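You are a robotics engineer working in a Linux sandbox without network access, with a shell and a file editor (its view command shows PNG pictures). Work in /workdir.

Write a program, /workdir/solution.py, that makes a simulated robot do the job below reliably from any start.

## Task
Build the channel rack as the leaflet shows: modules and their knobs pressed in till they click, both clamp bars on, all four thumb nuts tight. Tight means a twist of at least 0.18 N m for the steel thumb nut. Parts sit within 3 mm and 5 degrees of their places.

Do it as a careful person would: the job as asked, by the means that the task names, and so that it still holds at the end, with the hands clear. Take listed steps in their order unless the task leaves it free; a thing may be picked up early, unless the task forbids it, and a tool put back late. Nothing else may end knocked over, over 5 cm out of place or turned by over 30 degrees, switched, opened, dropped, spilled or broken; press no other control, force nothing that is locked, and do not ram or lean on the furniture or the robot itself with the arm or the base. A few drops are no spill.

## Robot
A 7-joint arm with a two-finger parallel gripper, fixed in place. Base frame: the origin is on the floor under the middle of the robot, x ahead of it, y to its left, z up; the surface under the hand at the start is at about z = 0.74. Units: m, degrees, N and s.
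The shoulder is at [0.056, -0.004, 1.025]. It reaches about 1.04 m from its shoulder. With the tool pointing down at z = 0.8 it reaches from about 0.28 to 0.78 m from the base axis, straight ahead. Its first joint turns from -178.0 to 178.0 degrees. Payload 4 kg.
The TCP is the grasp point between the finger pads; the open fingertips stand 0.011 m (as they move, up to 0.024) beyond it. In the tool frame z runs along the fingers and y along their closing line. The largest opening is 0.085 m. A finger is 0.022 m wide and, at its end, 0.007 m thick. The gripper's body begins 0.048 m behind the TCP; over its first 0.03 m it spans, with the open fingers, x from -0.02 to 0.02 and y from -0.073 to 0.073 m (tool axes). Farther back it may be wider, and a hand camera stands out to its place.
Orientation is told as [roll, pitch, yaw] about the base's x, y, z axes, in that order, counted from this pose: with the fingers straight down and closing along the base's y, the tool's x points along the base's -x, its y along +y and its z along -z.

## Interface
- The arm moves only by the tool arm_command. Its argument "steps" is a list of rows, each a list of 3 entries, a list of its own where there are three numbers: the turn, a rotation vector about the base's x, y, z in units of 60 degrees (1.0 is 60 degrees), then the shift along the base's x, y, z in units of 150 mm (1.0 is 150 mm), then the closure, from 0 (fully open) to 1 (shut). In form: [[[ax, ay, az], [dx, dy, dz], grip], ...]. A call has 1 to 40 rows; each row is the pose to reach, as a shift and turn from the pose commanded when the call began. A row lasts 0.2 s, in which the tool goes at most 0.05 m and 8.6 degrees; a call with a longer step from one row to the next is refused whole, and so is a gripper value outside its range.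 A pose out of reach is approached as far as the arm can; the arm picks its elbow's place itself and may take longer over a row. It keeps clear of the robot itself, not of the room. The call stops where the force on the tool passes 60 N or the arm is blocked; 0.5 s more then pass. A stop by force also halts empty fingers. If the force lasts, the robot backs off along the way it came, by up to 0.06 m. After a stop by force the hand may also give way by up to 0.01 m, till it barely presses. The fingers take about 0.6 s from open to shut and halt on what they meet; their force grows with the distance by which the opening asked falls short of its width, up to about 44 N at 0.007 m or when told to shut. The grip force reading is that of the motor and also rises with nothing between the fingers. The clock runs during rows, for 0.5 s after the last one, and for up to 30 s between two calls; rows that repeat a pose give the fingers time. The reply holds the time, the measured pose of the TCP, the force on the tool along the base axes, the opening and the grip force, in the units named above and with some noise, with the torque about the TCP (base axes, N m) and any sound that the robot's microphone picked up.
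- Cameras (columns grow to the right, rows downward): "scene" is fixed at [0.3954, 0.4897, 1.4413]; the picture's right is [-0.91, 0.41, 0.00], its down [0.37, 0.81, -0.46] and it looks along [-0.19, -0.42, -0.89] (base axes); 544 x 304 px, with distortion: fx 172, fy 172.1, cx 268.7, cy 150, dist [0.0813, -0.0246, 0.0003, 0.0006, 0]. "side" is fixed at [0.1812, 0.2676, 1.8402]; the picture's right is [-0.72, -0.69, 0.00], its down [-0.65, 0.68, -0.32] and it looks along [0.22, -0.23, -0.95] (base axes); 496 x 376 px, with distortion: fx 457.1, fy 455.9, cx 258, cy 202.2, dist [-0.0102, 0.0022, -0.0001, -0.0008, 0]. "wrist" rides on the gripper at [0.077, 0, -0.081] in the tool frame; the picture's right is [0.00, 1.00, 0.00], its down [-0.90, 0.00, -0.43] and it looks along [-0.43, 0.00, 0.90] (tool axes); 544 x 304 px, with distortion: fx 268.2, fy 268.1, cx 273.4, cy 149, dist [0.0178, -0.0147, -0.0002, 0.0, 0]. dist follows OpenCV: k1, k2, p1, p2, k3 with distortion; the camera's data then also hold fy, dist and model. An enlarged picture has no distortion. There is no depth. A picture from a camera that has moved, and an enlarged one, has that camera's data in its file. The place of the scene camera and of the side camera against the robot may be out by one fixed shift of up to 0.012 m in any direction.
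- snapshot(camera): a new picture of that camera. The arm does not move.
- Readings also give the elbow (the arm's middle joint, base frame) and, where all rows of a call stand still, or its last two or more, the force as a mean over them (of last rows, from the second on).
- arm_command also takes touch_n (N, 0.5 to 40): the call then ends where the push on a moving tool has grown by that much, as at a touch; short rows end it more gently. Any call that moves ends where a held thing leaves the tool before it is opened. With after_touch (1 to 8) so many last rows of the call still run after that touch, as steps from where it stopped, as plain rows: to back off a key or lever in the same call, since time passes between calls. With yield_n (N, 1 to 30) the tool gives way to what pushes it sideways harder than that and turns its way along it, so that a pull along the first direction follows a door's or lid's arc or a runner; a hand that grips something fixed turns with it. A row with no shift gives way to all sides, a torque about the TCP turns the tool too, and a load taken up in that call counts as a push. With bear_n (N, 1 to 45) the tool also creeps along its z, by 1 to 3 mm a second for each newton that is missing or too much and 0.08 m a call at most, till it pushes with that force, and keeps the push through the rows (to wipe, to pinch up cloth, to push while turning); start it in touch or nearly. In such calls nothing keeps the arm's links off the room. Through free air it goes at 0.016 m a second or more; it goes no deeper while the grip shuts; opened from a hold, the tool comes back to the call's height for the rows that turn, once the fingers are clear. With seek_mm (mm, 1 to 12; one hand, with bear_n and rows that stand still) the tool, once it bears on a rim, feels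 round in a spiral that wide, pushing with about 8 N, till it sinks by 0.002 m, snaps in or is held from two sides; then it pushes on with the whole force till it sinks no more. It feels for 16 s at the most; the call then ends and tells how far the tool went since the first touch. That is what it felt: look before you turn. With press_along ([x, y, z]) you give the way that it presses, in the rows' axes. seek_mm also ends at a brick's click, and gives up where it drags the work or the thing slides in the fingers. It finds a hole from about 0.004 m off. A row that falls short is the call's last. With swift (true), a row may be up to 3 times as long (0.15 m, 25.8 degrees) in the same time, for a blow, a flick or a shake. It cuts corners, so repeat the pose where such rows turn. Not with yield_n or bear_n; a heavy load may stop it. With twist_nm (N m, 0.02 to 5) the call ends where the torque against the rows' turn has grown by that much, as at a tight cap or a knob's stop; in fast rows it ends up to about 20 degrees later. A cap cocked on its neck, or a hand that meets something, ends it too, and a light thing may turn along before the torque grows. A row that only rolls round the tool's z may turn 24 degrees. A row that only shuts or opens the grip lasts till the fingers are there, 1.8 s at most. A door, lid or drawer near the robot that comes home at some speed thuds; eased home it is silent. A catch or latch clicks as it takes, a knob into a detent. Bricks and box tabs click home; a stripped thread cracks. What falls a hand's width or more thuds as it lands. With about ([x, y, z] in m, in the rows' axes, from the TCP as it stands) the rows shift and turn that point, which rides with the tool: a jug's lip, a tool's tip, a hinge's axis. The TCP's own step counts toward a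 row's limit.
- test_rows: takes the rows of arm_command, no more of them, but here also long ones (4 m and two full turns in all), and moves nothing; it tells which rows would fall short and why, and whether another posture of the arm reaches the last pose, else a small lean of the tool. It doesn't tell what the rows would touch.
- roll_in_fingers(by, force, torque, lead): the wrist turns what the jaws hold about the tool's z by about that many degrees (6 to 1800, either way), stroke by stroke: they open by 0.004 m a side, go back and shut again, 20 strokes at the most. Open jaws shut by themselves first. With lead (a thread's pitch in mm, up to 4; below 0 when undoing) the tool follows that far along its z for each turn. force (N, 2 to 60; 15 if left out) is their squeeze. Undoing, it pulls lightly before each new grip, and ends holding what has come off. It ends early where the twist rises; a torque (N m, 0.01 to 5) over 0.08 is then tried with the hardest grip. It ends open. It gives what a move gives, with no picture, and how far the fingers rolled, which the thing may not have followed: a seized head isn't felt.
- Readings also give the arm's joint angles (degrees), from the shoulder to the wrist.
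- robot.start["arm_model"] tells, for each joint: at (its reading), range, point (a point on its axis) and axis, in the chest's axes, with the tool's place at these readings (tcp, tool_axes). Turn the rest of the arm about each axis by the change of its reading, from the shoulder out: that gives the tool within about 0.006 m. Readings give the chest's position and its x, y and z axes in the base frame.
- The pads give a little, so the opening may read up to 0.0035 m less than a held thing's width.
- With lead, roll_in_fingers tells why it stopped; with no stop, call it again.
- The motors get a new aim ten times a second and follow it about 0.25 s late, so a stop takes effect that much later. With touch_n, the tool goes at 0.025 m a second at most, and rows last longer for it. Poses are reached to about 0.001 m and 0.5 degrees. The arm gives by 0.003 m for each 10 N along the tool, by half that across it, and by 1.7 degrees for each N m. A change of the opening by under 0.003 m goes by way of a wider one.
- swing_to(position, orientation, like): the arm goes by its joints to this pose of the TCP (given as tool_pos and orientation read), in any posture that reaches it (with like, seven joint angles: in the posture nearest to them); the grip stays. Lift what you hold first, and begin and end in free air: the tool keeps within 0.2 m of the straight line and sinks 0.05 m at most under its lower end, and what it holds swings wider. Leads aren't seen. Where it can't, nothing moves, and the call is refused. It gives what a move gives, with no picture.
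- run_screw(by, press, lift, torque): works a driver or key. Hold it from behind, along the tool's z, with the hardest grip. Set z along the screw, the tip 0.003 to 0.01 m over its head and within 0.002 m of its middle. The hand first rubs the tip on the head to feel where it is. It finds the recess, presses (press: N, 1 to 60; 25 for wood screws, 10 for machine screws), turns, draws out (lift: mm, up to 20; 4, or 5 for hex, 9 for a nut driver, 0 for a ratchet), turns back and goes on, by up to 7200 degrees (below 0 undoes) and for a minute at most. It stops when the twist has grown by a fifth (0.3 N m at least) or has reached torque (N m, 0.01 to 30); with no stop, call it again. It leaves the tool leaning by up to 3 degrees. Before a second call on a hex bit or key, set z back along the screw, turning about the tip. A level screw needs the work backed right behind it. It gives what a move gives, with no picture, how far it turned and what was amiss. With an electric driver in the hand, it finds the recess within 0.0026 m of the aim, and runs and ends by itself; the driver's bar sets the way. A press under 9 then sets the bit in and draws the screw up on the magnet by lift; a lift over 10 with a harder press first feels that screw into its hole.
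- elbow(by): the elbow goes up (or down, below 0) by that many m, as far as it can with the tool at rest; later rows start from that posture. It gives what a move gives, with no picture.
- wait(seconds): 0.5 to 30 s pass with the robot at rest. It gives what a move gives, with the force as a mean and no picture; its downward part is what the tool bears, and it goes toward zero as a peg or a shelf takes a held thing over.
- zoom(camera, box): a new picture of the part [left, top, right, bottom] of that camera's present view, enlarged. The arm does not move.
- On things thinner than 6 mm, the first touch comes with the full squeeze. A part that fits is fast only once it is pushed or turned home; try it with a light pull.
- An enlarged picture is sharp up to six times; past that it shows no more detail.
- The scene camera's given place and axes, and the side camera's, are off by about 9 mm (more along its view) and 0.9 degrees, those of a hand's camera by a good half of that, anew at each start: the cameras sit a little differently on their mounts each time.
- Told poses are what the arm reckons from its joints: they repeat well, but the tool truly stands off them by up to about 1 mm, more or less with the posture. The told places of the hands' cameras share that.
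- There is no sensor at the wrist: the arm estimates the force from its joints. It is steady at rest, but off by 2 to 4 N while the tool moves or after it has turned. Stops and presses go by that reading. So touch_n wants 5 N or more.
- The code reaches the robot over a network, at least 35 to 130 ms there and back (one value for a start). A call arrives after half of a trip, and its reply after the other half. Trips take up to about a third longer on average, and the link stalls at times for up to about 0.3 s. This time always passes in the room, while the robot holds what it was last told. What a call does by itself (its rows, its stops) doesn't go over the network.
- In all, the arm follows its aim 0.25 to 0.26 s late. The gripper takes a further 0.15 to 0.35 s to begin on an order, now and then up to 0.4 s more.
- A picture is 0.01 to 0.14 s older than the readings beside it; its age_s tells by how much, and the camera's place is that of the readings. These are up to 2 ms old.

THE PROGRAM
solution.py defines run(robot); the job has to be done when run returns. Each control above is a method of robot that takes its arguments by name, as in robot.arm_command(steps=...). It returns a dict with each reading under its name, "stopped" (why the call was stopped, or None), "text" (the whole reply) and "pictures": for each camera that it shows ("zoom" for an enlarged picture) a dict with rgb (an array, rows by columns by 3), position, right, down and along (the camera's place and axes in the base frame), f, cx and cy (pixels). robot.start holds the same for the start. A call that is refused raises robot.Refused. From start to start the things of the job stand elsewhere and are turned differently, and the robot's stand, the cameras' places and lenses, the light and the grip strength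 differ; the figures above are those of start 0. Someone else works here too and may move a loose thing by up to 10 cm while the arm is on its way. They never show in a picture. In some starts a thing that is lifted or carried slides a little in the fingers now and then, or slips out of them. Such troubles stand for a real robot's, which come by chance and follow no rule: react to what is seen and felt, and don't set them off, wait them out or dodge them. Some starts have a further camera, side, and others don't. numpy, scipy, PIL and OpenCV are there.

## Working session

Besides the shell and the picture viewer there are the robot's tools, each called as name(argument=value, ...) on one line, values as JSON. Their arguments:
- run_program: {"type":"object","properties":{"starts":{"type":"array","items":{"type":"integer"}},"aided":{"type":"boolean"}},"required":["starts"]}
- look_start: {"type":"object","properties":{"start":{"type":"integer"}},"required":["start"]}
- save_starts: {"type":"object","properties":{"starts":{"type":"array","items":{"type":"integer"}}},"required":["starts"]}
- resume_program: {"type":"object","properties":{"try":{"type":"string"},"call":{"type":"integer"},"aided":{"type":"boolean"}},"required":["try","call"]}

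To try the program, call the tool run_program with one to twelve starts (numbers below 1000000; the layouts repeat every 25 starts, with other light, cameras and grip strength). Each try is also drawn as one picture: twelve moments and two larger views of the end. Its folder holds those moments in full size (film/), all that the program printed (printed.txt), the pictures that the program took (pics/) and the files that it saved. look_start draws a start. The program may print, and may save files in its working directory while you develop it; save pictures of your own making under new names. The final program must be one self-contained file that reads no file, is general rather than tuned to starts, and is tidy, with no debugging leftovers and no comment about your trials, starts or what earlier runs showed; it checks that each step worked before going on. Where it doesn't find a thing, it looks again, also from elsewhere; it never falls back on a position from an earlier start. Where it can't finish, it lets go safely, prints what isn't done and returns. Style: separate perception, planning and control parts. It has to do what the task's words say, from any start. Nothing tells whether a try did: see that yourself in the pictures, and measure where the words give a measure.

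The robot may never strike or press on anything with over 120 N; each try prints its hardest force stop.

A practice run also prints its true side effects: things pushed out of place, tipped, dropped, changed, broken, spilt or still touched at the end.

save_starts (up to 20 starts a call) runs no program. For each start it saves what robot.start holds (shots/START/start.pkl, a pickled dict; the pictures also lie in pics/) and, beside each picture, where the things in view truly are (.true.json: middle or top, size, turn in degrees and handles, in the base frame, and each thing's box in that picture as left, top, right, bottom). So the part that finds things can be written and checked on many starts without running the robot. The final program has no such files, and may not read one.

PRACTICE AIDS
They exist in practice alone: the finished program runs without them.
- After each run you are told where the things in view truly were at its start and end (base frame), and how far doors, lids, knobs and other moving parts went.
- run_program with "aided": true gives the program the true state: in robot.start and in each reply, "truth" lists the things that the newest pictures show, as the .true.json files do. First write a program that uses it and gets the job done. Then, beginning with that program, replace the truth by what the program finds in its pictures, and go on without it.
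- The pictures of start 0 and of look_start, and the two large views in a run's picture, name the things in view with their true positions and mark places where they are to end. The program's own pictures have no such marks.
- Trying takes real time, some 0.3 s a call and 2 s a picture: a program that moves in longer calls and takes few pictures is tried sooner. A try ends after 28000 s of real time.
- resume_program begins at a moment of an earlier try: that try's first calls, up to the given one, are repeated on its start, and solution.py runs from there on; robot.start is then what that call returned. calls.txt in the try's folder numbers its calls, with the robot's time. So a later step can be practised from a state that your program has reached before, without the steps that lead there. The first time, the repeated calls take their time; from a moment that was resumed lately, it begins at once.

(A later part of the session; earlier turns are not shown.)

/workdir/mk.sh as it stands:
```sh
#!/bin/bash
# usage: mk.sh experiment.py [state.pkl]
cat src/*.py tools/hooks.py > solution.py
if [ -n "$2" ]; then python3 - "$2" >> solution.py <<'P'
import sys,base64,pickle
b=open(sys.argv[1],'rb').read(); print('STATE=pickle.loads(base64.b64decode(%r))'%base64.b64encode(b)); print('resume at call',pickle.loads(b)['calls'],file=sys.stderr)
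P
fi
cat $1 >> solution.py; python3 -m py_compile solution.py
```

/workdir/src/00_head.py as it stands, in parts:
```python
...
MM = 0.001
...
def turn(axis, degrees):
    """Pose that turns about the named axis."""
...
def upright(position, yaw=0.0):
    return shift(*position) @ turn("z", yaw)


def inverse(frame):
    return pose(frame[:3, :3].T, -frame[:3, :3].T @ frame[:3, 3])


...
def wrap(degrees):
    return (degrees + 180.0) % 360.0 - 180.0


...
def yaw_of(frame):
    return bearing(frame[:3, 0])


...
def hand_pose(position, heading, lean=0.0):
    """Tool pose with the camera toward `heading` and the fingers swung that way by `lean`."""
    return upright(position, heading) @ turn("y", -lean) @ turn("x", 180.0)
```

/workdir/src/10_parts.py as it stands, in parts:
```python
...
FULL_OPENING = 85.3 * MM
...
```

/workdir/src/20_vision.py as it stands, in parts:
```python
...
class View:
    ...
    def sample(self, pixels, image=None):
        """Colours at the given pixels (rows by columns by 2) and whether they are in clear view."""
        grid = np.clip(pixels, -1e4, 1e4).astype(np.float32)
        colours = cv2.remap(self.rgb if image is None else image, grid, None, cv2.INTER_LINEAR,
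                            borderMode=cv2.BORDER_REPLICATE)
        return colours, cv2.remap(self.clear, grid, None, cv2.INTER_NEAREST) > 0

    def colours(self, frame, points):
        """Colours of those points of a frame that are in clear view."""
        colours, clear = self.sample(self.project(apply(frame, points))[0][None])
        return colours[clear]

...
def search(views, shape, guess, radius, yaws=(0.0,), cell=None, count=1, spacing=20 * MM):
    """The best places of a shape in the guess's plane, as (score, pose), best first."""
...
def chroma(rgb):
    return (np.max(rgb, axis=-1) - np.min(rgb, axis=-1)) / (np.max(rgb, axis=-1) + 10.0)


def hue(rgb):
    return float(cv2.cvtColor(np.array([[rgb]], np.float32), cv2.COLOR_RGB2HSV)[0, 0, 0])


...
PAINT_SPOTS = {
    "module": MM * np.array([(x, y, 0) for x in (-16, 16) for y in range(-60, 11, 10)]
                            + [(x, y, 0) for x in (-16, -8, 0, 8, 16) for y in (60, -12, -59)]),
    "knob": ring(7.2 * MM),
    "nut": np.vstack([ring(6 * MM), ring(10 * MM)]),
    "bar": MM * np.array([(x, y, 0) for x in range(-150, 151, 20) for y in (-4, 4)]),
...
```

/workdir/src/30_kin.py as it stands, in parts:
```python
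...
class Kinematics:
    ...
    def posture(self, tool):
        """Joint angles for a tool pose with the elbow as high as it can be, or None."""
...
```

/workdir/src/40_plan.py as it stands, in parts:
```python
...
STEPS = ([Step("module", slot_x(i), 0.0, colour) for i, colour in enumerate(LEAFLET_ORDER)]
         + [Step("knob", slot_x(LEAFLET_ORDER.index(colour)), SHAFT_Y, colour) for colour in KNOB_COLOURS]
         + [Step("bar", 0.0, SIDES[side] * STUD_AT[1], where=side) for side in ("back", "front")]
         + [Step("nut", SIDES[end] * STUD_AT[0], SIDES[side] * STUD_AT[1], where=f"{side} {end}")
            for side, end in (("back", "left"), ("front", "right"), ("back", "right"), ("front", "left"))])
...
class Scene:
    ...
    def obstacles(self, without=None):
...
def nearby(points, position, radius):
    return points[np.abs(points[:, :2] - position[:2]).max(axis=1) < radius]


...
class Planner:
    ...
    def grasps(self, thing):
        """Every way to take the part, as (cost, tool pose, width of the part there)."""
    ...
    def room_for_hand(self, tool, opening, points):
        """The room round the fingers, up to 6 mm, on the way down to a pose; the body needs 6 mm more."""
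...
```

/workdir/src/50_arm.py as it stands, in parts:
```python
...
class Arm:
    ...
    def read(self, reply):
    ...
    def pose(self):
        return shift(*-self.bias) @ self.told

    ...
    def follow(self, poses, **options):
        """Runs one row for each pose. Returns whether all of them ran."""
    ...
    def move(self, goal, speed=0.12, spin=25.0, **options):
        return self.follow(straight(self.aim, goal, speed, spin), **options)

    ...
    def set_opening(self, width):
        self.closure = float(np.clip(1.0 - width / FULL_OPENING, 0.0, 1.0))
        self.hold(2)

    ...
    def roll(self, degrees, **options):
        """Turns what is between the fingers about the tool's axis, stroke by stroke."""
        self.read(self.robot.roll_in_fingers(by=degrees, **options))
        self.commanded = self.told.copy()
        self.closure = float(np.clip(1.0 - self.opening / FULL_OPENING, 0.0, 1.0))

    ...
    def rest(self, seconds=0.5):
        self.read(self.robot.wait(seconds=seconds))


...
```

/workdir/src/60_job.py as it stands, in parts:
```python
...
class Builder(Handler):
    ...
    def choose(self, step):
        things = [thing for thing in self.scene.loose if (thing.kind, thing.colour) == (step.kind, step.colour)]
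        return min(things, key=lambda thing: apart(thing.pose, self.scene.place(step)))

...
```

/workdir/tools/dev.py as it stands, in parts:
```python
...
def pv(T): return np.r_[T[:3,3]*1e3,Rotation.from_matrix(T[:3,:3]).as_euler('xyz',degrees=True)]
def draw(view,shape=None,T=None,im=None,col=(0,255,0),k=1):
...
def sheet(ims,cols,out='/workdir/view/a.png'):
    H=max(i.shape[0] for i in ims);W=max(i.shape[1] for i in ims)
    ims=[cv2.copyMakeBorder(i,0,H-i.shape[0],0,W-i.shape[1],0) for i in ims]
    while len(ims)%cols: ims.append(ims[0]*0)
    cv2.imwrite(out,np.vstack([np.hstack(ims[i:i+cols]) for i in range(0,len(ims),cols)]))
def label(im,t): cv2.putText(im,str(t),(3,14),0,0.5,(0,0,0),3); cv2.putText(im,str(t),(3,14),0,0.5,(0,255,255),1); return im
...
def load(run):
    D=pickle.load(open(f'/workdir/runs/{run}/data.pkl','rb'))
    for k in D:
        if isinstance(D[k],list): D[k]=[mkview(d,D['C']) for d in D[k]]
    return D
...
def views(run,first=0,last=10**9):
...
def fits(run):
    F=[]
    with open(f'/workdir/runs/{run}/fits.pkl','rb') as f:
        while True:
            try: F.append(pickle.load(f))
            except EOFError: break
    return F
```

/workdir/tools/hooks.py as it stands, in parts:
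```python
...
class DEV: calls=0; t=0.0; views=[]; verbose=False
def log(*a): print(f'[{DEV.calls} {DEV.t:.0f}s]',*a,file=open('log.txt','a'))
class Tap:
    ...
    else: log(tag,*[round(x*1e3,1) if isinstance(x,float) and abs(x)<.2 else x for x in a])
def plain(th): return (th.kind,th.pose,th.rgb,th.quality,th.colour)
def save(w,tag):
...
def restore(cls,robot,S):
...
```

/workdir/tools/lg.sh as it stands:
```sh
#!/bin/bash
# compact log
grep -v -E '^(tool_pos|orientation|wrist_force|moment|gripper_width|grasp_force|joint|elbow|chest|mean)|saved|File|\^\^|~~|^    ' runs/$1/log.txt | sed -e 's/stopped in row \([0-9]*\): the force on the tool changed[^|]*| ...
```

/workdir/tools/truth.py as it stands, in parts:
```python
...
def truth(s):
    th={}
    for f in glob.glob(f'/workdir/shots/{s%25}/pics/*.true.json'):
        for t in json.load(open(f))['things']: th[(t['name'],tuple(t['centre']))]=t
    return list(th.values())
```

resume_program(try="025_start6", call=332)

```text
start 6: the program ran to its end; ended at 1005 s after 87 calls; force stops 0; side effects: none; picture: runs/026_start6/film.png
truly, at the start (base frame, m): rack case middle [0.443, 0.105, 0.785], turned -86.0 degrees; clamp bar middle [0.269, 0.1, 0.761], turned -90.0 degrees; clamp bar middle [0.319, 0.1, 0.761], turned -90.0 degrees; white power module middle [0.322, -0.411, 0.777], turned -111.0 degrees; red preamp module middle [0.314, 0.369, 0.781], turned 49.0 degrees; yellow gate module middle [0.508, 0.441, 0.781], turned -68.0 degrees; blue equaliser module middle [0.342, 0.479, 0.781], turned 84.0 degrees; orange compressor module middle [0.5, 0.356, 0.781], turned -89.0 degrees; purple delay module middle [0.494, 0.523, 0.781], turned -90.0 degrees; green output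 module middle [0.34, 0.618, 0.777], turned -61.0 degrees; red knob middle [0.257, -0.188, 0.753], turned -169.0 degrees; yellow knob middle [0.297, -0.223, 0.753], turned 139.0 degrees; blue knob middle [0.575, -0.377, 0.749], turned -102.0 degrees; orange knob middle [0.387, -0.178, 0.753], turned 72.0 degrees; purple knob middle [0.394, -0.304, 0.753], turned 88.0 degrees; green knob middle [0.332, -0.316, 0.753], turned 162.0 degrees
truly, at the end (base frame, m): rack case middle [0.443, 0.105, 0.785], turned -86.0 degrees; clamp bar middle [0.384, 0.1, 0.812], turned -86.0 degrees; clamp bar middle [0.502, 0.109, 0.812], turned -86.0 degrees; white power module middle [0.435, 0.231, 0.792], turned -86.0 degrees; red preamp module middle [0.438, 0.189, 0.792], turned -86.0 degrees; yellow gate module middle [0.44, 0.147, 0.792], turned -86.0 degrees; blue equaliser module middle [0.443, 0.105, 0.792], turned -86.0 degrees; orange compressor module middle [0.446, 0.063, 0.792], turned -86.0 degrees; purple delay module middle [0.449, 0.021, 0.792], turned -86.0 degrees; green output module middle [0.452, -0.021, 0.792], turned -86.0 degrees; red knob middle [0.455, 0.19, 0.818], turned -161.0 degrees; yellow knob middle [0.458, 0.148, 0.818], turned -174.0 degrees; blue knob middle [0.461, 0.106, 0.818], turned -63.0 degrees; orange knob middle [0.464, 0.064, 0.818], turned 106.0 degrees; purple knob middle [0.467, 0.022, 0.818], turned 133.0 degrees; green knob middle [0.47, -0.02, 0.818], turned -145.0 degrees
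```

```bash
cd /workdir; tools/lg.sh 026_start6 330
```

```text
[325 808s] open yaw -15.6 Mz [-0.16, -0.16, -0.13] [ 1.26 1. -0.37] 0.0381 0.2 
[329 813s] shut yaw -15.4 Mz [-0.13, 0.03, -0.15] [0.1 0.8 0.65] 0.0248 30.2 
[333 818s] 2 yaw -17.2 Mz [-0.02, 0.11, -0.04] [0.8 0.41 1.03] 0.0251 29.8 
[337 822s] 4 yaw -19.2 Mz [-0.13, 0.0, 0.09] [0.58 0.67 0.51] 0.0251 29.8 
[341 826s] 6 yaw -21.2 Mz [0.17, 0.05, 0.01] [1.04 0.85 0.05] 0.0251 29.8 
[345 830s] 8 yaw -23.4 Mz [-0.09, -0.06, 0.0] [ 0.81 -0.46 -0.13] 0.0251 29.9 
[349 834s] 11 yaw -26.4 Mz [-0.01, -0.06, -0.19] [ 0.42 -0.63 0.5 ] 0.0257 29.8 
[353 838s] 14 yaw -29.5 Mz [0.08, -0.01, 0.12] [ 0.15 -0.01 0.21] 0.0257 29.6 
[357 842s] 0 yaw -15.6 Mz [0.05, -0.14, -0.12] [ 1.67 0.33 -1. ] 0.0248 30.0 
[361 847s] -3 yaw -12.6 Mz [-0.21, -0.34, -0.26] [ 0.82 0.74 -1.27] 0.0248 29.5 
[365 851s] -6 yaw -9.6 Mz [-0.31, -0.2, -0.25] [ 0.07 1.04 -1.6 ] 0.0248 29.8 
[369 855s] -9 yaw -6.7 Mz [-0.08, -0.22, -0.2] [ 0.71 1.25 -0.06] 0.0248 30.6 
[373 859s] -12 yaw -3.7 Mz [-0.03, -0.02, 0.0] [ 0.93 -0.29 0.66] 0.0248 30.1 
[377 863s] -16 yaw 0.5 Mz [0.02, 0.1, 0.03] [1.32 1.06 0.45] 0.0248 29.9 
[381 868s] -25 yaw 9.5 Mz [-0.05, -0.02, -0.03] [-0.15 -0.09 0.56] 0.0248 29.4 
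[385 872s] -40 yaw 24.5 Mz [-0.14, -0.13, -0.24] [-0.5 1.37 1.39] 0.0248 30.2 
[389 877s] open yaw 24.5 Mz [-0.18, -0.25, -0.21] [-0.53 1.06 1.03] 0.034 0.1 
[390 890s] roll_in_fingers 0 {'by': 200.0, 'lead': 1.0, 'torque': 0.3} pos [491.9 270.6 847.7] F [0.63, 0.81, -0.15] M [-0.05, 0.12, -0.12] w 0.0381 | the twist at the wrist rose to the torque asked for | fingers rolled: 21.0 strokes: 2 stopped: the twist at the wrist rose to the torque asked for
[393 893s] 0.3 yaw -13.3 Mz [-0.08, -0.1, -0.12] [ 0.65 0.54 -0.25] 0.0381 0.1 
[394 916s] roll_in_fingers 0 {'by': 200.0, 'lead': 1.0, 'torque': 0.3} pos [492. 270.4 847.8] F [-0.49, 0.0, 0.24] M [0.01, 0.04, -0.18] w 0.0381 | the twist at the wrist rose to the torque asked for | fingers rolled: 58.0 strokes: 4 stopped: the twist at the wrist rose to the torque asked for
[397 920s] 0.3 yaw -78.8 Mz [-0.18, -0.15, -0.14] [-0.63 0.34 0.27] 0.0381 0.1 
[398 941s] roll_in_fingers 0 {'by': 200.0, 'lead': 1.0, 'torque': 0.45} pos [492.8 270.2 847.9] F [-0.64, 0.67, 0.77] M [-0.07, -0.03, -0.06] w 0.0383 | None | fingers rolled: 200.0 strokes: 3
[401 945s] 0.45 yaw -98.1 Mz [-0.1, -0.09, -0.01] [-0.13 0.74 1.04] 0.0383 0.0 
[402 967s] roll_in_fingers 0 {'by': 200.0, 'lead': 1.0, 'torque': 0.45} pos [492. 270. 847.8] F [0.7, 0.44, -1.35] M [-0.01, 0.22, -0.22] w 0.0383 | None | fingers rolled: 200.0 strokes: 2
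[405 970s] 0.45 yaw -117.8 Mz [-0.28, -0.28, -0.31] [ 0.43 0.14 -1.05] 0.0383 0.0 
[406 1001s] roll_in_fingers 0 {'by': 200.0, 'lead': 1.0, 'torque': 0.7} pos [491.9 268.6 848.1] F [-1.3, 2.65, -0.01] M [-0.22, -0.05, -0.05] w 0.0383 | None | fingers rolled: 200.0 strokes: 4
[409 1004s] 0.7 yaw -127.9 Mz [-0.05, -0.1, -0.15] [-0.83 2.38 0.57] 0.0383 0.0 
```

```bash
cd /workdir; cat > exp9.py <<'E'


def run(robot):
  try:
    w=restore(Builder,Tap(robot),STATE); sc=w.scene; arm=w.arm
    arm.read(robot.start); arm.commanded=arm.told.copy(); arm.closure=1-arm.opening/FULL_OPENING
    def rd(tag):
        M=[]
        for _ in range(3): arm.rest(); M.append(DEV.reply['moment'][2])
        g=DEV.reply['grasp_force']
        r=robot.snapshot(camera='wrist'); tr=r.get('truth'); tr=tr['things'] if isinstance(tr,dict) else tr
        nuts=[(t['centre'],t['yaw'],t['tilt']) for t in tr if 'nut' in t['name']]
        log(tag,'yaw %.1f'%yaw_of(arm.told),'Mz',M,arm.opening,g,arm.sounds.strip(),nuts)
    rd('open')
    base=arm.aim
    arm.set_opening(0); rd('shut')
    for a in (3,6,10,14,20,30,45,70):
        arm.move(base@turn('z',a)); rd(a)
    for a in (60,50,40,30,10,-20):
        arm.move(base@turn('z',a)); rd(a)
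    arm.set_opening(0.034); rd('open')
    for tq in (0.45,0.45,0.45):
        arm.roll(200.,lead=1.,torque=tq,force=40.); rd(tq)
  except Exception as e:
    log(traceback.format_exc()); print(repr(e))
E
./mk.sh exp9.py runs/025_start6/state_sunk.pkl
```

```text
resume at call 322
```

resume_program(try="025_start6", call=332, aided=true)

```text
start 6: the program ran to its end; ended at 965 s after 99 calls; force stops 0; side effects: none; picture: runs/027_start6/film.png
truly, at the start (base frame, m): rack case middle [0.443, 0.105, 0.785], turned -86.0 degrees; clamp bar middle [0.269, 0.1, 0.761], turned -90.0 degrees; clamp bar middle [0.319, 0.1, 0.761], turned -90.0 degrees; white power module middle [0.322, -0.411, 0.777], turned -111.0 degrees; red preamp module middle [0.314, 0.369, 0.781], turned 49.0 degrees; yellow gate module middle [0.508, 0.441, 0.781], turned -68.0 degrees; blue equaliser module middle [0.342, 0.479, 0.781], turned 84.0 degrees; orange compressor module middle [0.5, 0.356, 0.781], turned -89.0 degrees; purple delay module middle [0.494, 0.523, 0.781], turned -90.0 degrees; green output module middle [0.34, 0.618, 0.777], turned -61.0 degrees; red knob middle [0.257, -0.188, 0.753], turned -169.0 degrees; yellow knob middle [0.297, -0.223, 0.753], turned 139.0 degrees; blue knob middle [0.575, -0.377, 0.749], turned -102.0 degrees; orange knob middle [0.387, -0.178, 0.753], turned 72.0 degrees; purple knob middle [0.394, -0.304, 0.753], turned 88.0 degrees; green knob middle [0.332, -0.316, 0.753], turned 162.0 degrees
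truly, at the end (base frame, m): rack case middle [0.443, 0.105, 0.785], turned -86.0 degrees; clamp bar middle [0.384, 0.1, 0.812], turned -86.0 degrees; clamp bar middle [0.502, 0.108, 0.812], turned -86.0 degrees; white power module middle [0.435, 0.231, 0.792], turned -86.0 degrees; red preamp module middle [0.438, 0.189, 0.792], turned -86.0 degrees; yellow gate module middle [0.44, 0.147, 0.792], turned -86.0 degrees; blue equaliser module middle [0.443, 0.105, 0.792], turned -86.0 degrees; orange compressor module middle [0.446, 0.063, 0.792], turned -86.0 degrees; purple delay module middle [0.449, 0.021, 0.792], turned -86.0 degrees; green output module middle [0.452, -0.021, 0.792], turned -86.0 degrees; red knob middle [0.455, 0.19, 0.818], turned -161.0 degrees; yellow knob middle [0.458, 0.148, 0.818], turned -174.0 degrees; blue knob middle [0.461, 0.106, 0.818], turned -63.0 degrees; orange knob middle [0.464, 0.064, 0.818], turned 106.0 degrees; purple knob middle [0.467, 0.022, 0.818], turned 133.0 degrees; green knob middle [0.47, -0.02, 0.818], turned -145.0 degrees
```

```bash
cd /workdir; tools/lg.sh 027_start6 330
```

```text
[325 808s] open yaw -15.6 Mz [-0.16, -0.16, -0.13] 0.0381 0.2 []
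[329 814s] shut yaw -15.4 Mz [-0.05, -0.05, -0.04] 0.0248 30.0 []
[333 818s] 3 yaw -18.3 Mz [0.12, -0.08, -0.09] 0.0251 29.7 []
[337 822s] 6 yaw -21.2 Mz [0.06, 0.08, 0.02] 0.0251 29.8 []
[341 827s] 10 yaw -25.1 Mz [0.11, -0.06, -0.07] 0.0257 30.1 []
[345 831s] 14 yaw -29.4 Mz [0.03, -0.16, -0.14] 0.0257 29.9 []
[349 836s] 20 yaw -35.6 Mz [-0.18, -0.2, -0.21] 0.0251 29.7 []
[353 841s] 30 yaw -45.4 Mz [0.15, 0.17, 0.0] 0.0248 30.0 []
[357 846s] 45 yaw -60.2 Mz [-0.17, -0.1, -0.09] 0.0257 29.8 []
[361 851s] 70 yaw -85.3 Mz [-0.05, -0.04, 0.04] 0.0257 29.8 []
[365 856s] 60 yaw -75.8 Mz [-0.36, -0.34, -0.13] 0.0248 29.7 []
[369 861s] 50 yaw -65.5 Mz [-0.28, -0.11, -0.05] 0.0251 29.8 []
[373 866s] 40 yaw -55.4 Mz [-0.03, -0.05, -0.05] 0.0251 30.0 []
[377 871s] 30 yaw -45.6 Mz [-0.17, -0.13, -0.14] 0.0251 29.1 []
[381 876s] 10 yaw -25.4 Mz [-0.04, -0.11, -0.17] 0.0248 29.6 []
[385 883s] -20 yaw 4.3 Mz [-0.02, -0.05, 0.01] 0.0248 29.6 []
[389 888s] open yaw 4.3 Mz [-0.01, 0.0, -0.01] 0.034 0.1 []
[390 909s] roll_in_fingers 0 {'by': 200.0, 'lead': 1.0, 'torque': 0.45, 'force': 40.0} pos [492.4 270.7 848.8] F [-0.01, 0.95, 0.76] M [-0.02, -0.06, -0.01] w 0.0381 | None | fingers rolled: 200.0 strokes: 3
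[393 912s] 0.45 yaw -15.1 Mz [-0.14, -0.16, -0.09] 0.0381 0.1 []
[394 935s] roll_in_fingers 0 {'by': 200.0, 'lead': 1.0, 'torque': 0.45, 'force': 40.0} pos [492.9 270.2 848.6] F [0.07, 0.65, -1.57] M [-0.08, -0.04, -0.17] w 0.0375 | None | fingers rolled: 200.0 strokes: 3
[397 938s] 0.45 yaw -35.1 Mz [-0.19, -0.21, -0.19] 0.0375 0.0 []
[398 961s] roll_in_fingers 0 {'by': 200.0, 'lead': 1.0, 'torque': 0.45, 'force': 40.0} pos [492.5 270.4 848.9] F [1.49, 1.28, 0.33] M [-0.11, 0.31, -0.08] w 0.0383 | None | fingers rolled: 200.0 strokes: 3
[401 965s] 0.45 yaw -54.9 Mz [-0.14, -0.25, -0.29] 0.0383 0.1 []
```

```bash
cd /workdir; cat > exp9.py <<'E'


def run(robot):
  try:
    w=restore(Builder,Tap(robot),STATE); sc=w.scene; arm=w.arm
    arm.read(robot.start); arm.commanded=arm.told.copy(); arm.closure=1-arm.opening/FULL_OPENING
    log(arm.kinematics.range.tolist())
    base=hand_pose((0.49155,0.26926,0.8445),30.)
    def stroke(tq,step,grip,n):
        arm.set_opening(0.034); arm.move(base,spin=40)
        if grip: arm.set_opening(0)
        w0=arm.opening
        arm.follow([base@turn('z',step*(i+1)) for i in range(n)],twist_nm=tq)
        print('grip' if grip else 'free',tq,step,'turned %.0f'%wrap(30-yaw_of(arm.told)),'STOP' if arm.stopped else '-',w0,arm.opening,file=open('out.txt','a'))
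    for step,n in((3,20),(8,10),(22,5)):
        for tq in (.05,.1,.15,.2): stroke(tq,step,0,n)
    for step,n in((3,20),(8,10),(22,5)):
        for tq in (.15,.2,.25,.3,.35,.4,.5): stroke(tq,step,1,n)
  except Exception as e:
    log(traceback.format_exc()); print(repr(e))
E
./mk.sh exp9.py runs/025_start6/state_sunk.pkl
```

```text
resume at call 322
```

resume_program(try="025_start6", call=332)

```text
start 6: the program ran to its end; ended at 1029 s after 120 calls; force stops 0; side effects: mr nut1 is still touched; picture: runs/028_start6/film.png
truly, at the start (base frame, m): rack case middle [0.443, 0.105, 0.785], turned -86.0 degrees; clamp bar middle [0.269, 0.1, 0.761], turned -90.0 degrees; clamp bar middle [0.319, 0.1, 0.761], turned -90.0 degrees; white power module middle [0.322, -0.411, 0.777], turned -111.0 degrees; red preamp module middle [0.314, 0.369, 0.781], turned 49.0 degrees; yellow gate module middle [0.508, 0.441, 0.781], turned -68.0 degrees; blue equaliser module middle [0.342, 0.479, 0.781], turned 84.0 degrees; orange compressor module middle [0.5, 0.356, 0.781], turned -89.0 degrees; purple delay module middle [0.494, 0.523, 0.781], turned -90.0 degrees; green output module middle [0.34, 0.618, 0.777], turned -61.0 degrees; red knob middle [0.257, -0.188, 0.753], turned -169.0 degrees; yellow knob middle [0.297, -0.223, 0.753], turned 139.0 degrees; blue knob middle [0.575, -0.377, 0.749], turned -102.0 degrees; orange knob middle [0.387, -0.178, 0.753], turned 72.0 degrees; purple knob middle [0.394, -0.304, 0.753], turned 88.0 degrees; green knob middle [0.332, -0.316, 0.753], turned 162.0 degrees
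truly, at the end (base frame, m): rack case middle [0.443, 0.105, 0.785], turned -86.0 degrees; clamp bar middle [0.384, 0.1, 0.812], turned -86.0 degrees; clamp bar middle [0.502, 0.108, 0.812], turned -86.0 degrees; white power module middle [0.435, 0.231, 0.792], turned -86.0 degrees; red preamp module middle [0.438, 0.189, 0.792], turned -86.0 degrees; yellow gate module middle [0.44, 0.147, 0.792], turned -86.0 degrees; blue equaliser module middle [0.443, 0.105, 0.792], turned -86.0 degrees; orange compressor module middle [0.446, 0.063, 0.792], turned -86.0 degrees; purple delay module middle [0.449, 0.021, 0.792], turned -86.0 degrees; green output module middle [0.452, -0.021, 0.792], turned -86.0 degrees; red knob middle [0.455, 0.19, 0.818], turned -161.0 degrees; yellow knob middle [0.458, 0.148, 0.818], turned -174.0 degrees; blue knob middle [0.461, 0.106, 0.818], turned -63.0 degrees; orange knob middle [0.464, 0.064, 0.818], turned 106.0 degrees; purple knob middle [0.467, 0.022, 0.818], turned 133.0 degrees; green knob middle [0.47, -0.02, 0.818], turned -145.0 degrees
```

```bash
cd /workdir; tools/lg.sh 028_start6 330 | head -4; cat runs/028_start6/out.txt
```

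```text
[322 0s] [[-175.0, 175.0], [-126.0, 126.0], [-175.0, 175.0], [2.0, 145.0], [-175.0, 175.0], [-117.0, 117.0], [-175.0, 175.0]]
[325 810s] cmd 20 {'twist_nm': 0.05} pos [492.7 269.6 844.5] F [-0.4, 0.0, 0.8] M [-0.02, 0.03, 0.07] w 0.034 | stopped in row 4: the torque grew by the amount asked; the commanded pose i | 
[334 832s] cmd 20 {'twist_nm': 0.2} pos [491.9 270.5 844.4] F [0.2, 0.0, 1.2] M [-0.08, -0.08, 0.06] w 0.034 | stopped in row 9: the torque grew by the amount asked; the commanded pose i | 
[337 836s] cmd 10 {'twist_nm': 0.05} pos [491.7 269.4 843.4] F [-1.1, 1.1, 1.0] M [-0.28, -0.37, 0.16] w 0.034 | stopped in row 2: the torque grew by the amount asked; the commanded pose i | 
free 0.05 3 turned 7 STOP 0.034 0.034
free 0.1 3 turned 60 - 0.034 0.034
free 0.15 3 turned 60 - 0.034 0.034
free 0.2 3 turned 22 STOP 0.034 0.034
free 0.05 8 turned 1 STOP 0.034 0.034
free 0.1 8 turned 1 STOP 0.034 0.034
free 0.15 8 turned 80 - 0.034 0.034
free 0.2 8 turned 80 - 0.034 0.034
free 0.05 22 turned 1 STOP 0.034 0.034
free 0.1 22 turned 30 STOP 0.034 0.034
free 0.15 22 turned 110 - 0.034 0.034
free 0.2 22 turned 110 - 0.034 0.034
grip 0.15 3 turned 5 STOP 0.0257 0.0251
grip 0.2 3 turned 18 STOP 0.0257 0.0251
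grip 0.25 3 turned 2 STOP 0.0257 0.0257
grip 0.3 3 turned 12 STOP 0.0257 0.0248
grip 0.35 3 turned 16 STOP 0.0257 0.0248
grip 0.4 3 turned 22 STOP 0.0257 0.0251
grip 0.5 3 turned 59 - 0.0257 0.0257
grip 0.15 8 turned 0 STOP 0.0257 0.0257
grip 0.2 8 turned 21 STOP 0.0257 0.0251
grip 0.25 8 turned 10 STOP 0.0257 0.0251
grip 0.3 8 turned 16 STOP 0.0257 0.0248
grip 0.35 8 turned 79 - 0.0257 0.0251
grip 0.4 8 turned 18 STOP 0.0257 0.0251
grip 0.5 8 turned 79 - 0.0257 0.0251
grip 0.15 22 turned 47 STOP 0.0257 0.0248
grip 0.2 22 turned 18 STOP 0.0257 0.0248
grip 0.25 22 turned 53 STOP 0.0257 0.0251
grip 0.3 22 turned 19 STOP 0.0257 0.0251
grip 0.35 22 turned 110 - 0.0257 0.0248
grip 0.4 22 turned 110 - 0.0257 0.0248
grip 0.5 22 turned 110 - 0.0257 0.0248
```

```bash
cd /workdir; ls runs | tail -3; tools/lg.sh 020_start18 200 | tail -12; grep -h "close look" runs/*/log.txt | awk '{print}' | python3 -c "
import sys,re
for l in sys.stdin:
    m=re.search(r'd \[(.*?)\] sup ([0-9.]+)',l)
    v=[float(x) for x in m.group(1).split()]
    if abs(v[0])>5 or abs(v[1])>5 or float(m.group(2))<.75: print(l.strip()[:150])
"; grep -h -E "TROUBLE|LOST|thud" runs/*/log.txt | cut -c1-200
```

```text
026_start6
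027_start6
028_start6
[290 528s] refind bar [(array([475.41, 2.58, 764.79, -0. , -0.08, -88.76]), array([254.23, 254.33, 254.43], dtype=float32))]
[292 531s] bar look bar d [-0.27 0.01 -0.32 -0. -0.01 -0.03] sup 0.86 seen 1.00
[292 531s] bar rack None d [-0.19 0.5 0.65 -0.1 0.08 0.04] sup 0.87 seen 0.57
[292 531s] TROUBLE bar no way to grasp it None 0.0853
[297 538s] refind bar [(array([475.41, 2.54, 764.54, -0. , -0.07, -88.75]), array([254.75, 254.66, 254.2 ], dtype=float32))]
[299 541s] bar look bar d [-0.49 -0.13 0.02 0. 0. -0.09] sup 0.84 seen 1.00
[299 541s] bar rack None d [-0.44 0.28 0.73 -0.08 0.06 0.04] sup 0.85 seen 0.57
[299 541s] TROUBLE bar no way to grasp it None 0.0853
[304 547s] refind bar [(array([475.53, 2.68, 764.74, -0. , -0.06, -88.76]), array([254.35, 254.71, 254.32], dtype=float32))]
[304 547s] Traceback (most recent call last):
<run_path>.Trouble: 4 times

[114 225s] close look orange module d [-0.11 -0.03 -0.32 -0.36 -0.4  -0.5 ] sup 0.73 seen 0.93
[158 314s] close look red knob d [ 0.58 -0.01 -0.05  0.   -0.   -0.  ] sup 0.68 seen 1.00
[174 341s] close look yellow knob d [ 0.16  0.06 -0.06  0.   -0.    0.  ] sup 0.71 seen 1.00
[206 392s] close look orange knob d [-0.58 -0.55 -0.05  0.   -0.    0.  ] sup 0.74 seen 1.00
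[115 205s] close look blue module d [ 0.36 -0.82 -0.6   1.18  1.05  0.21] sup 0.74 seen 0.86
[109 211s] close look yellow module d [-0.11 -0.46  0.21  0.02  0.66 -1.42] sup 0.62 seen 0.60
[117 236s] close look yellow module d [ 0.57  0.88  0.66 -0.25 -0.38  1.06] sup 0.60 seen 0.60
[123 256s] close look yellow module d [ 0.49  0.72  0.56 -0.1  -0.4   1.  ] sup 0.60 seen 0.60
[179 322s] close look red knob d [ 0.74 -0.56 -0.05  0.   -0.   -0.  ] sup 0.71 seen 1.00
[192 348s] close look yellow knob d [ 0.33 -0.16 -0.06  0.   -0.    0.  ] sup 0.69 seen 1.00
[206 391s] close look yellow knob d [-0.18 -0.64 -0.03  0.   -0.    0.  ] sup 0.72 seen 1.00
[232 444s] close look orange knob d [-0.09 -0.21 -0.02  0.   -0.   -0.  ] sup 0.73 seen 1.00
[85 164s] TROUBLE red module it does not enter its slot stopped in row 3: the force on the tool changed by as much as was asked; the commanded pose now lies on the row's line, as far along as the tool
[108 197s] TROUBLE yellow module the arm stopped on its way stopped in row 7: the held thing left the tool; the commanded pose is now the measured one 0.0
[108 197s] LOST at [ 753.86 -147.01  910.22   -0.2    -0.2    60.71] from [ 757.41 -147.68  795.54    0.      0.     60.78]
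[121 235s] TROUBLE yellow module it has shifted in the fingers None 0.012
[187 325s] TROUBLE green module the rack is not where it was seen None 0.012
[195 325s] TROUBLE purple module the rack is not where it was seen None 0.012
[125 224s] TROUBLE blue module it does not enter its slot stopped in row 4: the force on the tool changed by as much as was asked; the commanded pose now lies on the row's line, as far along as the to
[166 270s] TROUBLE purple module the rack is not where it was seen None 0.012
[143 285s] TROUBLE orange module it did not click stopped in row 5: the force on the tool changed by as much as was asked; the commanded pose now lies on the row's line, as far along as the tool got 0
[101 191s] arm_command 40 {} pos [ 777.  -165.   949.5] F [-0.8, 0.8, -0.9] M [-0.03, -0.15, -0.16] w 0.0 | stopped in row 11: the held thing left the tool; the commanded pose is now  | heard: thud 
[101 191s] TROUBLE yellow module the arm stopped on its way stopped in row 11: the held thing left the tool; the commanded pose is now the measured one 0.0
[101 191s] LOST at [ 749.61 -147.72  920.94    0.      0.1    58.63] from [ 756.44 -147.21  795.04    0.      0.     60.75]
[111 215s] TROUBLE yellow module the fingers met something None 0.0268
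[117 236s] TROUBLE yellow module it is not where it was seen None 0.0255
[125 260s] TROUBLE yellow module the fingers met something None 0.0265
[254 467s] TROUBLE green knob the fingers missed it None 0.0221
[278 512s] TROUBLE bar no way to grasp it None 0.0291
[285 522s] TROUBLE bar no way to grasp it None 0.0853
[292 531s] TROUBLE bar no way to grasp it None 0.0853
[299 541s] TROUBLE bar no way to grasp it None 0.0853
```

```bash
cd /workdir; ls runs/020_start18/*.pkl; cat > tools/offline.py <<'E'
exec(open('/workdir/tools/dev.py').read())
_h=open('/workdir/tools/hooks.py').read()
exec(_h[_h.index('def plain'):]); 
class DEV: calls=0
def log(*a): print(*a)
def note(*a): print(*a)
def state(run,tag): return restore(Builder,None,pickle.load(open(f'/workdir/runs/{run}/state_{tag}.pkl','rb')))
E
python3 - <<'E'
exec(open('tools/offline.py').read())
w=state('020_start18','fail'); sc=w.scene; P=w.planner
print(pv(sc.rack))
for t in sc.loose: print(t,pv(inverse(sc.rack)@t.pose))
th=w.choose(STEPS[13]); pts=nearby(sc.obstacles(th),th.pose[:3,3],.35)
for cost,tool,width in sorted(P.grasps(th),key=lambda o:o[0])[:12]:
    room=P.room_for_hand(tool,width+14*MM,pts)
    print(round(cost,1),pv(inverse(sc.rack)@tool),round(room*1e3,1),w.kinematics.posture(tool))
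E
```

```text
runs/020_start18/fits.pkl
runs/020_start18/state_blueknob.pkl
runs/020_start18/state_bluemodule.pkl
runs/020_start18/state_fail.pkl
runs/020_start18/state_greenknob.pkl
runs/020_start18/state_greenmodule.pkl
runs/020_start18/state_orangeknob.pkl
runs/020_start18/state_orangemodule.pkl
runs/020_start18/state_purpleknob.pkl
runs/020_start18/state_purplemodule.pkl
runs/020_start18/state_redknob.pkl
runs/020_start18/state_redmodule.pkl
runs/020_start18/state_survey.pkl
runs/020_start18/state_whitemodule.pkl
runs/020_start18/state_yellowknob.pkl
runs/020_start18/state_yellowmodule.pkl
runs/020_start18/views.pkl
[592.05  -7.61 801.95   0.     0.   -88.27]
nut [ 484.96 -226.3   -49.31    0.      0.     -0.24]
nut [172.4  114.96 -48.34  -0.    -0.    -0.2 ]
nut [105.06 133.41 -48.39  -0.    -0.    -0.29]
nut [380.25 -55.18 -47.12  -0.     0.    -0.23]
bar [ -13.81 -116.16  -37.21   -0.     -0.06   -0.49]
bar [ -14.29 -166.52  -37.5    -0.     -0.03   -0.63]
0.0 [ -13.82 -116.16  -21.26  180.     -0.06   -0.49] 0.0 [  0.22  37.2    0.   111.94   0.1   30.86 -89.09]
0.0 [ -13.82 -116.16  -21.26 -180.      0.06  179.51] 0.0 [  0.21  37.21   0.   111.93   0.1   30.87  90.92]
1.7 [ -14.46 -116.15  -20.39  180.     -5.06   -0.49] -0.0 [   4.03   37.28    0.    111.84    9.69   31.49 -101.11]
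1.7 [ -13.19 -116.16  -20.39 -180.     -4.94  179.51] 0.2 [ -3.58  37.34   0.   111.69  -9.4   31.73 102.84]
2.5 [ -13.19 -116.16  -20.39  180.      4.94   -0.49] 0.2 [ -3.57  37.34   0.   111.71  -9.41  31.72 -77.17]
2.5 [ -14.46 -116.15  -20.39 -180.      5.06  179.51] -0.0 [  4.02  37.29   0.   111.83   9.69  31.5   78.91]
3.3 [ -15.12 -116.15  -19.72  180.    -10.06   -0.49] -0.3 [   7.78   37.82    0.    111.46   18.44   33.25 -112.24]
3.3 [ -12.53 -116.17  -19.72 -180.     -9.94  179.51] -0.1 [ -7.31  37.93   0.   111.18 -17.94  33.69 113.74]
5.0 [ -12.53 -116.17  -19.72  180.      9.94   -0.49] -0.1 [ -7.3   37.92   0.   111.2  -17.94  33.68 -66.27]
5.0 [ -15.81 -116.14  -19.24  180.    -15.06   -0.49] -1.2 [  11.43   38.8     0.    110.82   25.82   35.93 -121.96]
5.0 [ -15.12 -116.15  -19.72 -180.     10.06  179.51] -1.9 [  7.77  37.82   0.   111.45  18.43  33.26  67.77]
5.0 [ -11.85 -116.18  -19.24 -180.    -14.94  179.51] -1.0 [-10.92  38.95   0.   110.4  -25.06  36.53 123.15]
```

```bash
cd /workdir; python3 - <<'E'
exec(open('tools/dev.py').read())
for s in range(25):
    T=truth(s); r=[t for t in T if 'rack' in t['name']][0]
    R=upright(r['centre'],r['yaw'])
    out=[]
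    for t in T:
        if 'bar' in t['name']:
            p=pv(inverse(R)@upright(t['centre'],t['yaw'])); out.append((round(p[0]),round(p[1]),round(p[5])))
    print(s,r['centre'][:2],r['yaw'],sorted(set(out),key=lambda o:-o[1]),sum('nut' in t['name'] for t in T))
E
```

```text
0 [0.483, -0.044] -91.0 [(8, -114, 1), (9, -164, 1)] 0
1 [0.459, -0.395] -138.0 [(1, -134, 2), (3, -184, 2)] 0
2 [0.377, -0.423] -134.0 [(18, -138, -1), (17, -188, -1)] 0
3 [0.585, -0.144] -89.0 [(4, -116, -1), (3, -166, -1)] 0
4 [0.442, -0.379] -135.0 [(-6, -112, 0), (-6, -161, 0)] 0
5 [0.362, -0.339] -136.0 [(23, -123, 4), (26, -174, 4)] 0
6 [0.443, 0.105] -86.0 [(-4, -124, -4), (-7, -174, -4)] 0
7 [0.429, -0.425] -138.0 [(10, -134, 3), (13, -185, 3)] 0
8 [0.512, 0.039] -85.0 [(-23, -141, -5), (-28, -191, -5)] 0
9 [0.349, -0.428] -136.0 [(5, -127, 1), (7, -177, 1)] 0
10 [0.542, -0.093] -87.0 [(1, -123, -3), (-2, -173, -3)] 0
11 [0.514, -0.104] -96.0 [(18, -129, 5), (22, -179, 5)] 0
12 [0.328, -0.421] -135.0 [(-8, -111, 0), (-8, -161, 0)] 0
13 [0.364, -0.348] -135.0 [(16, -127, 1), (16, -177, 1)] 0
14 [0.626, -0.112] -92.0 [(-5, -152, -2), (-6, -202, -2)] 0
15 [0.338, -0.428] -135.0 [(-28, -120, 0), (-29, -170, 0)] 0
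16 [0.536, -0.096] -89.0 [(7, -152, -2), (5, -202, -2)] 0
17 [0.44, -0.422] -134.0 [(17, -135, -6), (12, -185, -6)] 0
18 [0.591, -0.008] -88.0 [(-14, -117, -1), (-15, -167, -1)] 0
19 [0.44, 0.214] -87.0 [(8, -122, -3), (5, -171, -3)] 0
20 [0.647, -0.113] -96.0 [(6, -178, 6), (11, -228, 6)] 0
21 [0.383, -0.306] -135.0 [(19, -111, 0), (19, -161, 0)] 0
22 [0.394, -0.395] -138.0 [(7, -139, 3), (9, -189, 3)] 0
23 [0.641, -0.082] -90.0 [(18, -122, 0), (18, -172, 0)] 0
24 [0.451, -0.367] -138.0 [(18, -158, 3), (21, -208, 3)] 0
```

```bash
cd /workdir; python3 - <<'E'
exec(open('tools/dev.py').read())
import collections
out=collections.defaultdict(list)
for run in sorted(os.listdir('runs')):
    if not os.path.exists(f'runs/{run}/fits.pkl') or run[:3] not in('018','020'): continue
    names={int(m.group(1)):m.group(2) for m in re.finditer(r'\[(\d+) \d+s\] close look (\w+) (module|knob)',open(f'runs/{run}/log.txt').read())}
    V={v.call:v for v in views(run) if v.call in names}
    for call,tag,kind,T,E in fits(run):
        if tag=='close look' and call in V:
            c=V[call].colours(T,PAINT_SPOTS[kind]); m=np.median(c,axis=0)
            out[names[call]].append(f"{run[9:]}{kind[0]}:{hue(m):.0f}/{chroma(m):.2f}/{m.max():.0f}")
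for k,v in out.items(): print(k,' '.join(v))
E
```

```text
white 0m:39/0.17/194 1m:42/0.19/129 11m:251/0.00/255 18m:39/0.13/252 4m:55/0.07/177 9m:146/0.10/209 0m:40/0.17/198 1m:41/0.19/139 18m:58/0.04/255 6m:41/0.18/215
red 0m:6/0.67/147 1m:7/0.55/119 11m:5/0.65/242 18m:5/0.67/166 4m:4/0.65/115 9m:5/0.59/144 0m:6/0.66/130 1m:7/0.56/118 18m:5/0.67/174 18k:5/0.64/192 6m:10/0.47/171 6k:5/0.71/159
yellow 1m:44/0.76/156 1m:44/0.77/155 11m:37/0.56/255 18m:43/0.55/200 4m:47/0.71/154 9m:55/0.66/197 0m:44/0.73/184 1m:44/0.76/173 1m:44/0.75/141 1m:43/0.75/141 1m:43/0.74/144 18m:43/0.57/211 18k:46/0.80/182 6m:45/0.73/206 6k:45/0.80/214
blue 11m:220/0.48/226 18m:220/0.52/130 4m:221/0.31/128 9m:217/0.62/143 0m:221/0.44/131 18m:221/0.52/150 18k:222/0.45/142 6m:219/0.41/132 6k:220/0.41/165
orange 11m:52/0.71/255 18m:19/0.62/182 9m:26/0.65/209 0m:21/0.71/198 18m:20/0.60/188 18k:23/0.74/222 6m:21/0.71/230 6k:23/0.79/191
purple 11m:285/0.25/201 18m:280/0.35/138 9m:257/0.41/141 18m:283/0.37/133 18k:288/0.26/172 6m:284/0.34/127 6k:286/0.39/120
green 11m:116/0.36/184 18m:118/0.40/118 18k:115/0.35/148 18k:113/0.32/175 6m:111/0.38/118 6k:116/0.43/113
```

```bash
cd /workdir; python3 - <<'E'
exec(open('tools/dev.py').read())
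for run in ('025_start6','018_start11','020_start18'):
  V=views(run)
  n=0
  for a,b in zip(V,V[1:]):
    if np.allclose(a.told,b.told,atol=5e-4) and n<8:
        if b.f>a.f: a,b=b,a
        H,W=a.clear.shape; g=np.stack(np.meshgrid(np.arange(0,W,4),np.arange(0,H,4)),-1).astype(float)
        ca,ka=a.sample(g); cb,kb=b.sample((g-a.centre)/a.f*b.f+b.centre); k=ka&kb
        if k.sum()>100: n+=1; print(run,a.call,b.call,round(a.f),round(b.f),np.median(ca[k]/np.maximum(cb[k],1),axis=0),a.rgb.mean().round(),b.rgb.mean().round())
V=views('018_start11'); ims=[label(draw(v),v.call) for v in V if v.call<60][9:21]
sheet([cv2.resize(i,(544,304)) for i in ims],3)
E
```

```text
025_start6 317 318 455 267 [0.92 0.92 0.91] 90.0 116.0
018_start11 26 25 441 441 [1. 1. 1.] 198.0 190.0
018_start11 29 28 441 441 [1.07 1.07 1.07] 178.0 130.0
018_start11 32 31 441 441 [0.95 0.95 0.95] 159.0 155.0
018_start11 35 34 441 441 [0.96 0.96 0.96] 177.0 159.0
018_start11 39 38 441 441 [0.99 0.99 0.98] 188.0 170.0
018_start11 43 42 441 441 [1.03 1.07 1.15] 175.0 158.0
018_start11 47 46 441 441 [1.   1.   1.07] 199.0 181.0
018_start11 50 49 441 441 [0.89 0.89 0.89] 185.0 216.0
020_start18 30 29 441 441 [0.99 0.99 0.98] 165.0 156.0
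020_start18 33 32 441 441 [1.07 1.07 1.07] 156.0 108.0
020_start18 36 35 441 441 [1.07 1.07 1.07] 121.0 101.0
020_start18 39 38 441 441 [1.04 1.04 1.04] 123.0 98.0
020_start18 42 41 441 441 [0.94 0.94 0.93] 134.0 112.0
020_start18 46 45 441 441 [1.01 1.01 1.01] 137.0 137.0
020_start18 50 49 441 441 [1. 1. 1.] 143.0 139.0
020_start18 63 64 368 267 [0.9 0.9 0.9] 121.0 119.0
```

View /workdir/view/a.png

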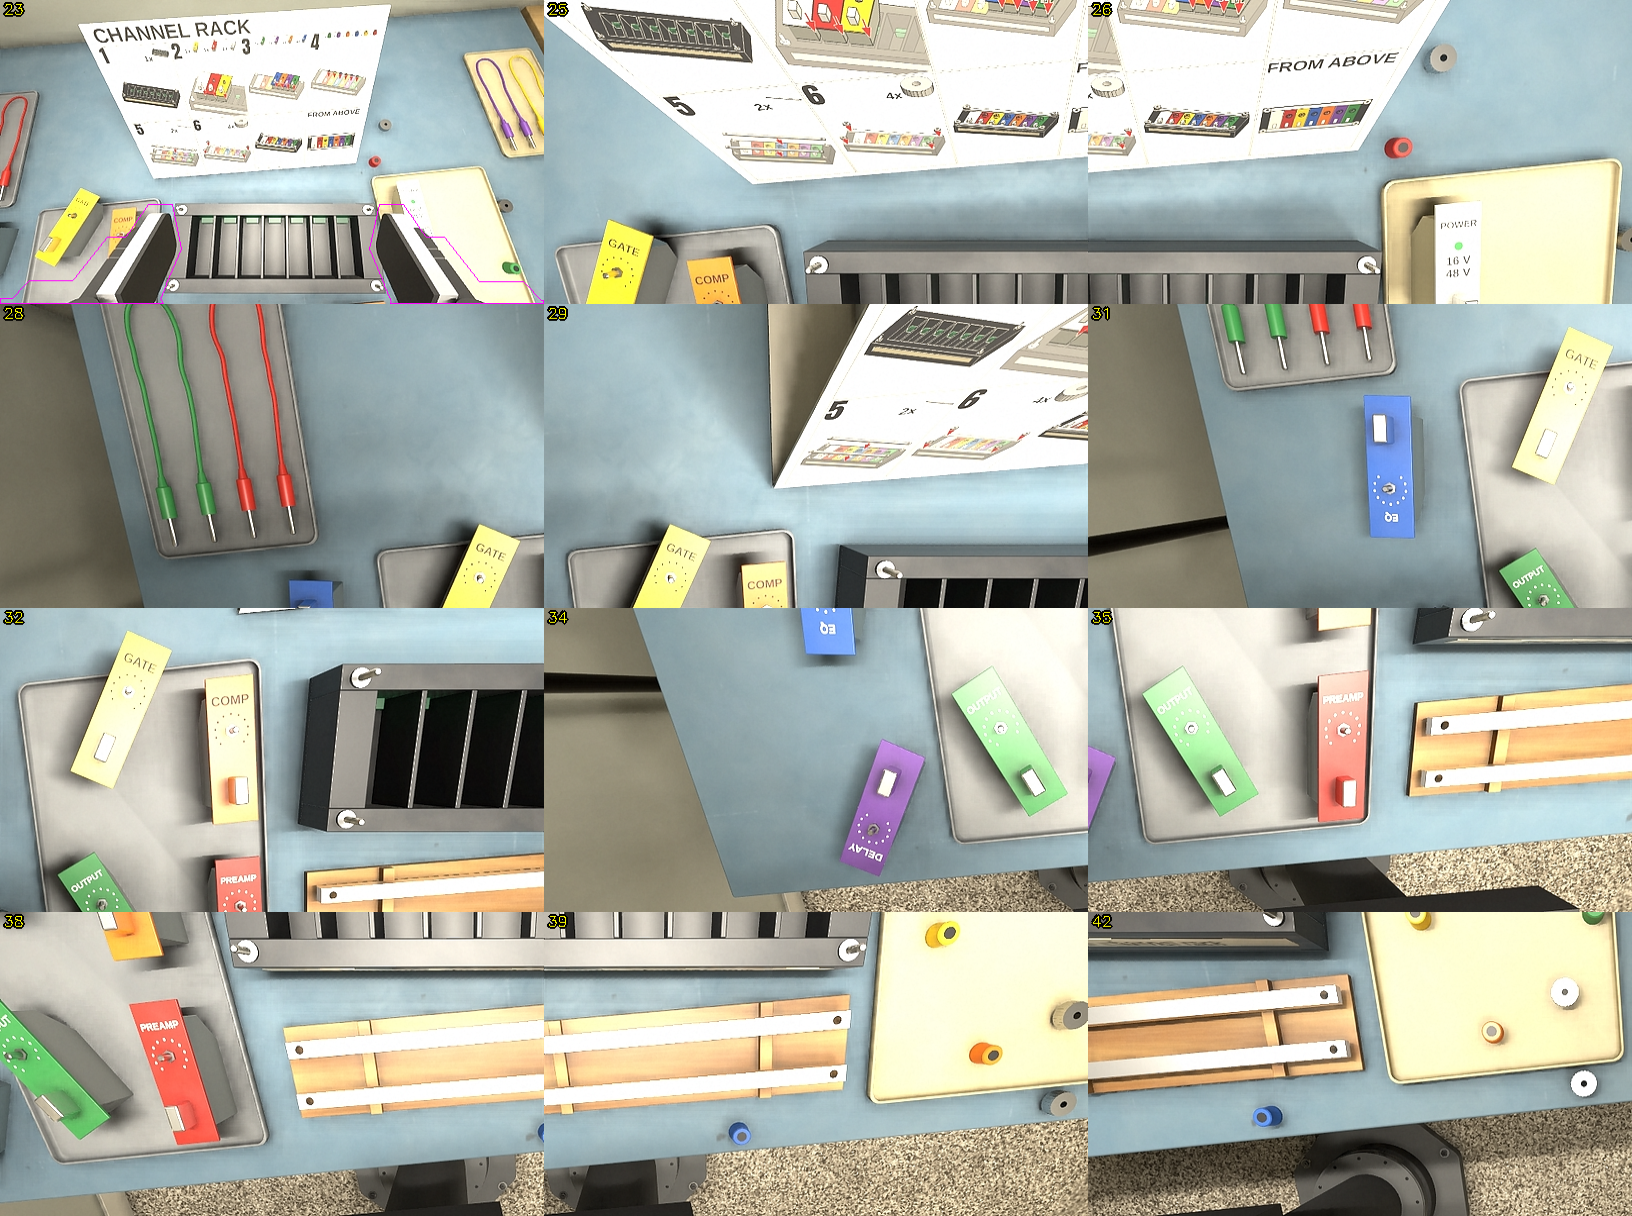

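```bash
cd /workdir; ls tools; ls runs | tr '\n' ' '; ls runs/*/state_survey.pkl; cat exp5.py
```

```text
ba.py
dev.py
drive.py
grid.py
hooks.py
lg.sh
lib0.py
mont.py
offline.py
ortho.py
ov.py
st.py
truth.py
002_start1 004_start0 005_start0 006_start0 007_start0 008_start0 009_start0 010_start0 010_start1 010_start11 011_start15 011_start19 011_start2 011_start20 011_start21 011_start23 011_start3 011_start36 011_start43 011_start7 011_start8 011_start9 012_start0 012_start19 012_start21 013_start0 014_start0 015_start0 015_start1 015_start18 015_start4 016_start4 017_start4 018_start0 018_start1 018_start11 018_start18 018_start19 018_start4 018_start6 018_start9 019_start18 020_start0 020_start1 020_start18 020_start6 021_start6 022_start6 023_start6 024_start6 025_start6 026_start6 027_start6 028_start6 runs/012_start0/state_survey.pkl
runs/012_start19/state_survey.pkl
runs/012_start21/state_survey.pkl
runs/015_start0/state_survey.pkl
runs/015_start1/state_survey.pkl
runs/015_start18/state_survey.pkl
runs/015_start4/state_survey.pkl
runs/018_start0/state_survey.pkl
runs/018_start1/state_survey.pkl
runs/018_start11/state_survey.pkl
runs/018_start18/state_survey.pkl
runs/018_start4/state_survey.pkl
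runs/018_start9/state_survey.pkl
runs/020_start0/state_survey.pkl
runs/020_start1/state_survey.pkl
runs/020_start18/state_survey.pkl
runs/020_start6/state_survey.pkl


def drive(w,steps):
    sc=w.scene
    for step in steps:
            th=w.choose(step)
            for k in range(4):
                try:
                    w.fetch(th,step); getattr(w,'fit_'+step.kind)(step); save(w,str(step).replace(' ','')); break
                except Trouble as e:
                    log('TROUBLE',th,e,w.arm.stopped,w.arm.opening); print(th,e)
                    if w.load:
                        if w.arm.opening>w.load.width-4*MM: raise
                        old=th.pose; th.pose=w.arm.pose@w.load.seat; log('LOST at',pv(th.pose),'from',pv(old)); w.load=None
                        w.camera.take(w.camera.WHOLE)
                        th.pose=upright((*th.pose[:2,3],old[2,3]),yaw_of(th.pose))
                    else:
                        w.arm.set_opening(min(w.arm.opening+10*MM,FULL_OPENING))
                    w.arm.move(raised(w.arm.aim,0.04))
                    w.refind(th)
            else: raise Trouble('4 times')

def run(robot):
  try:
    w=Builder(Tap(robot)); w.find_rack(); w.calibrate(); w.survey(); sc=w.scene
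    log(len(sc.loose),len(sc.trays),DEV.t); save(w,'survey')
    drive(w,STEPS[:15])
  except Exception as e:
    log(traceback.format_exc()); print(repr(e)); w.camera.take(w.camera.WHOLE); save(w,'fail')
```

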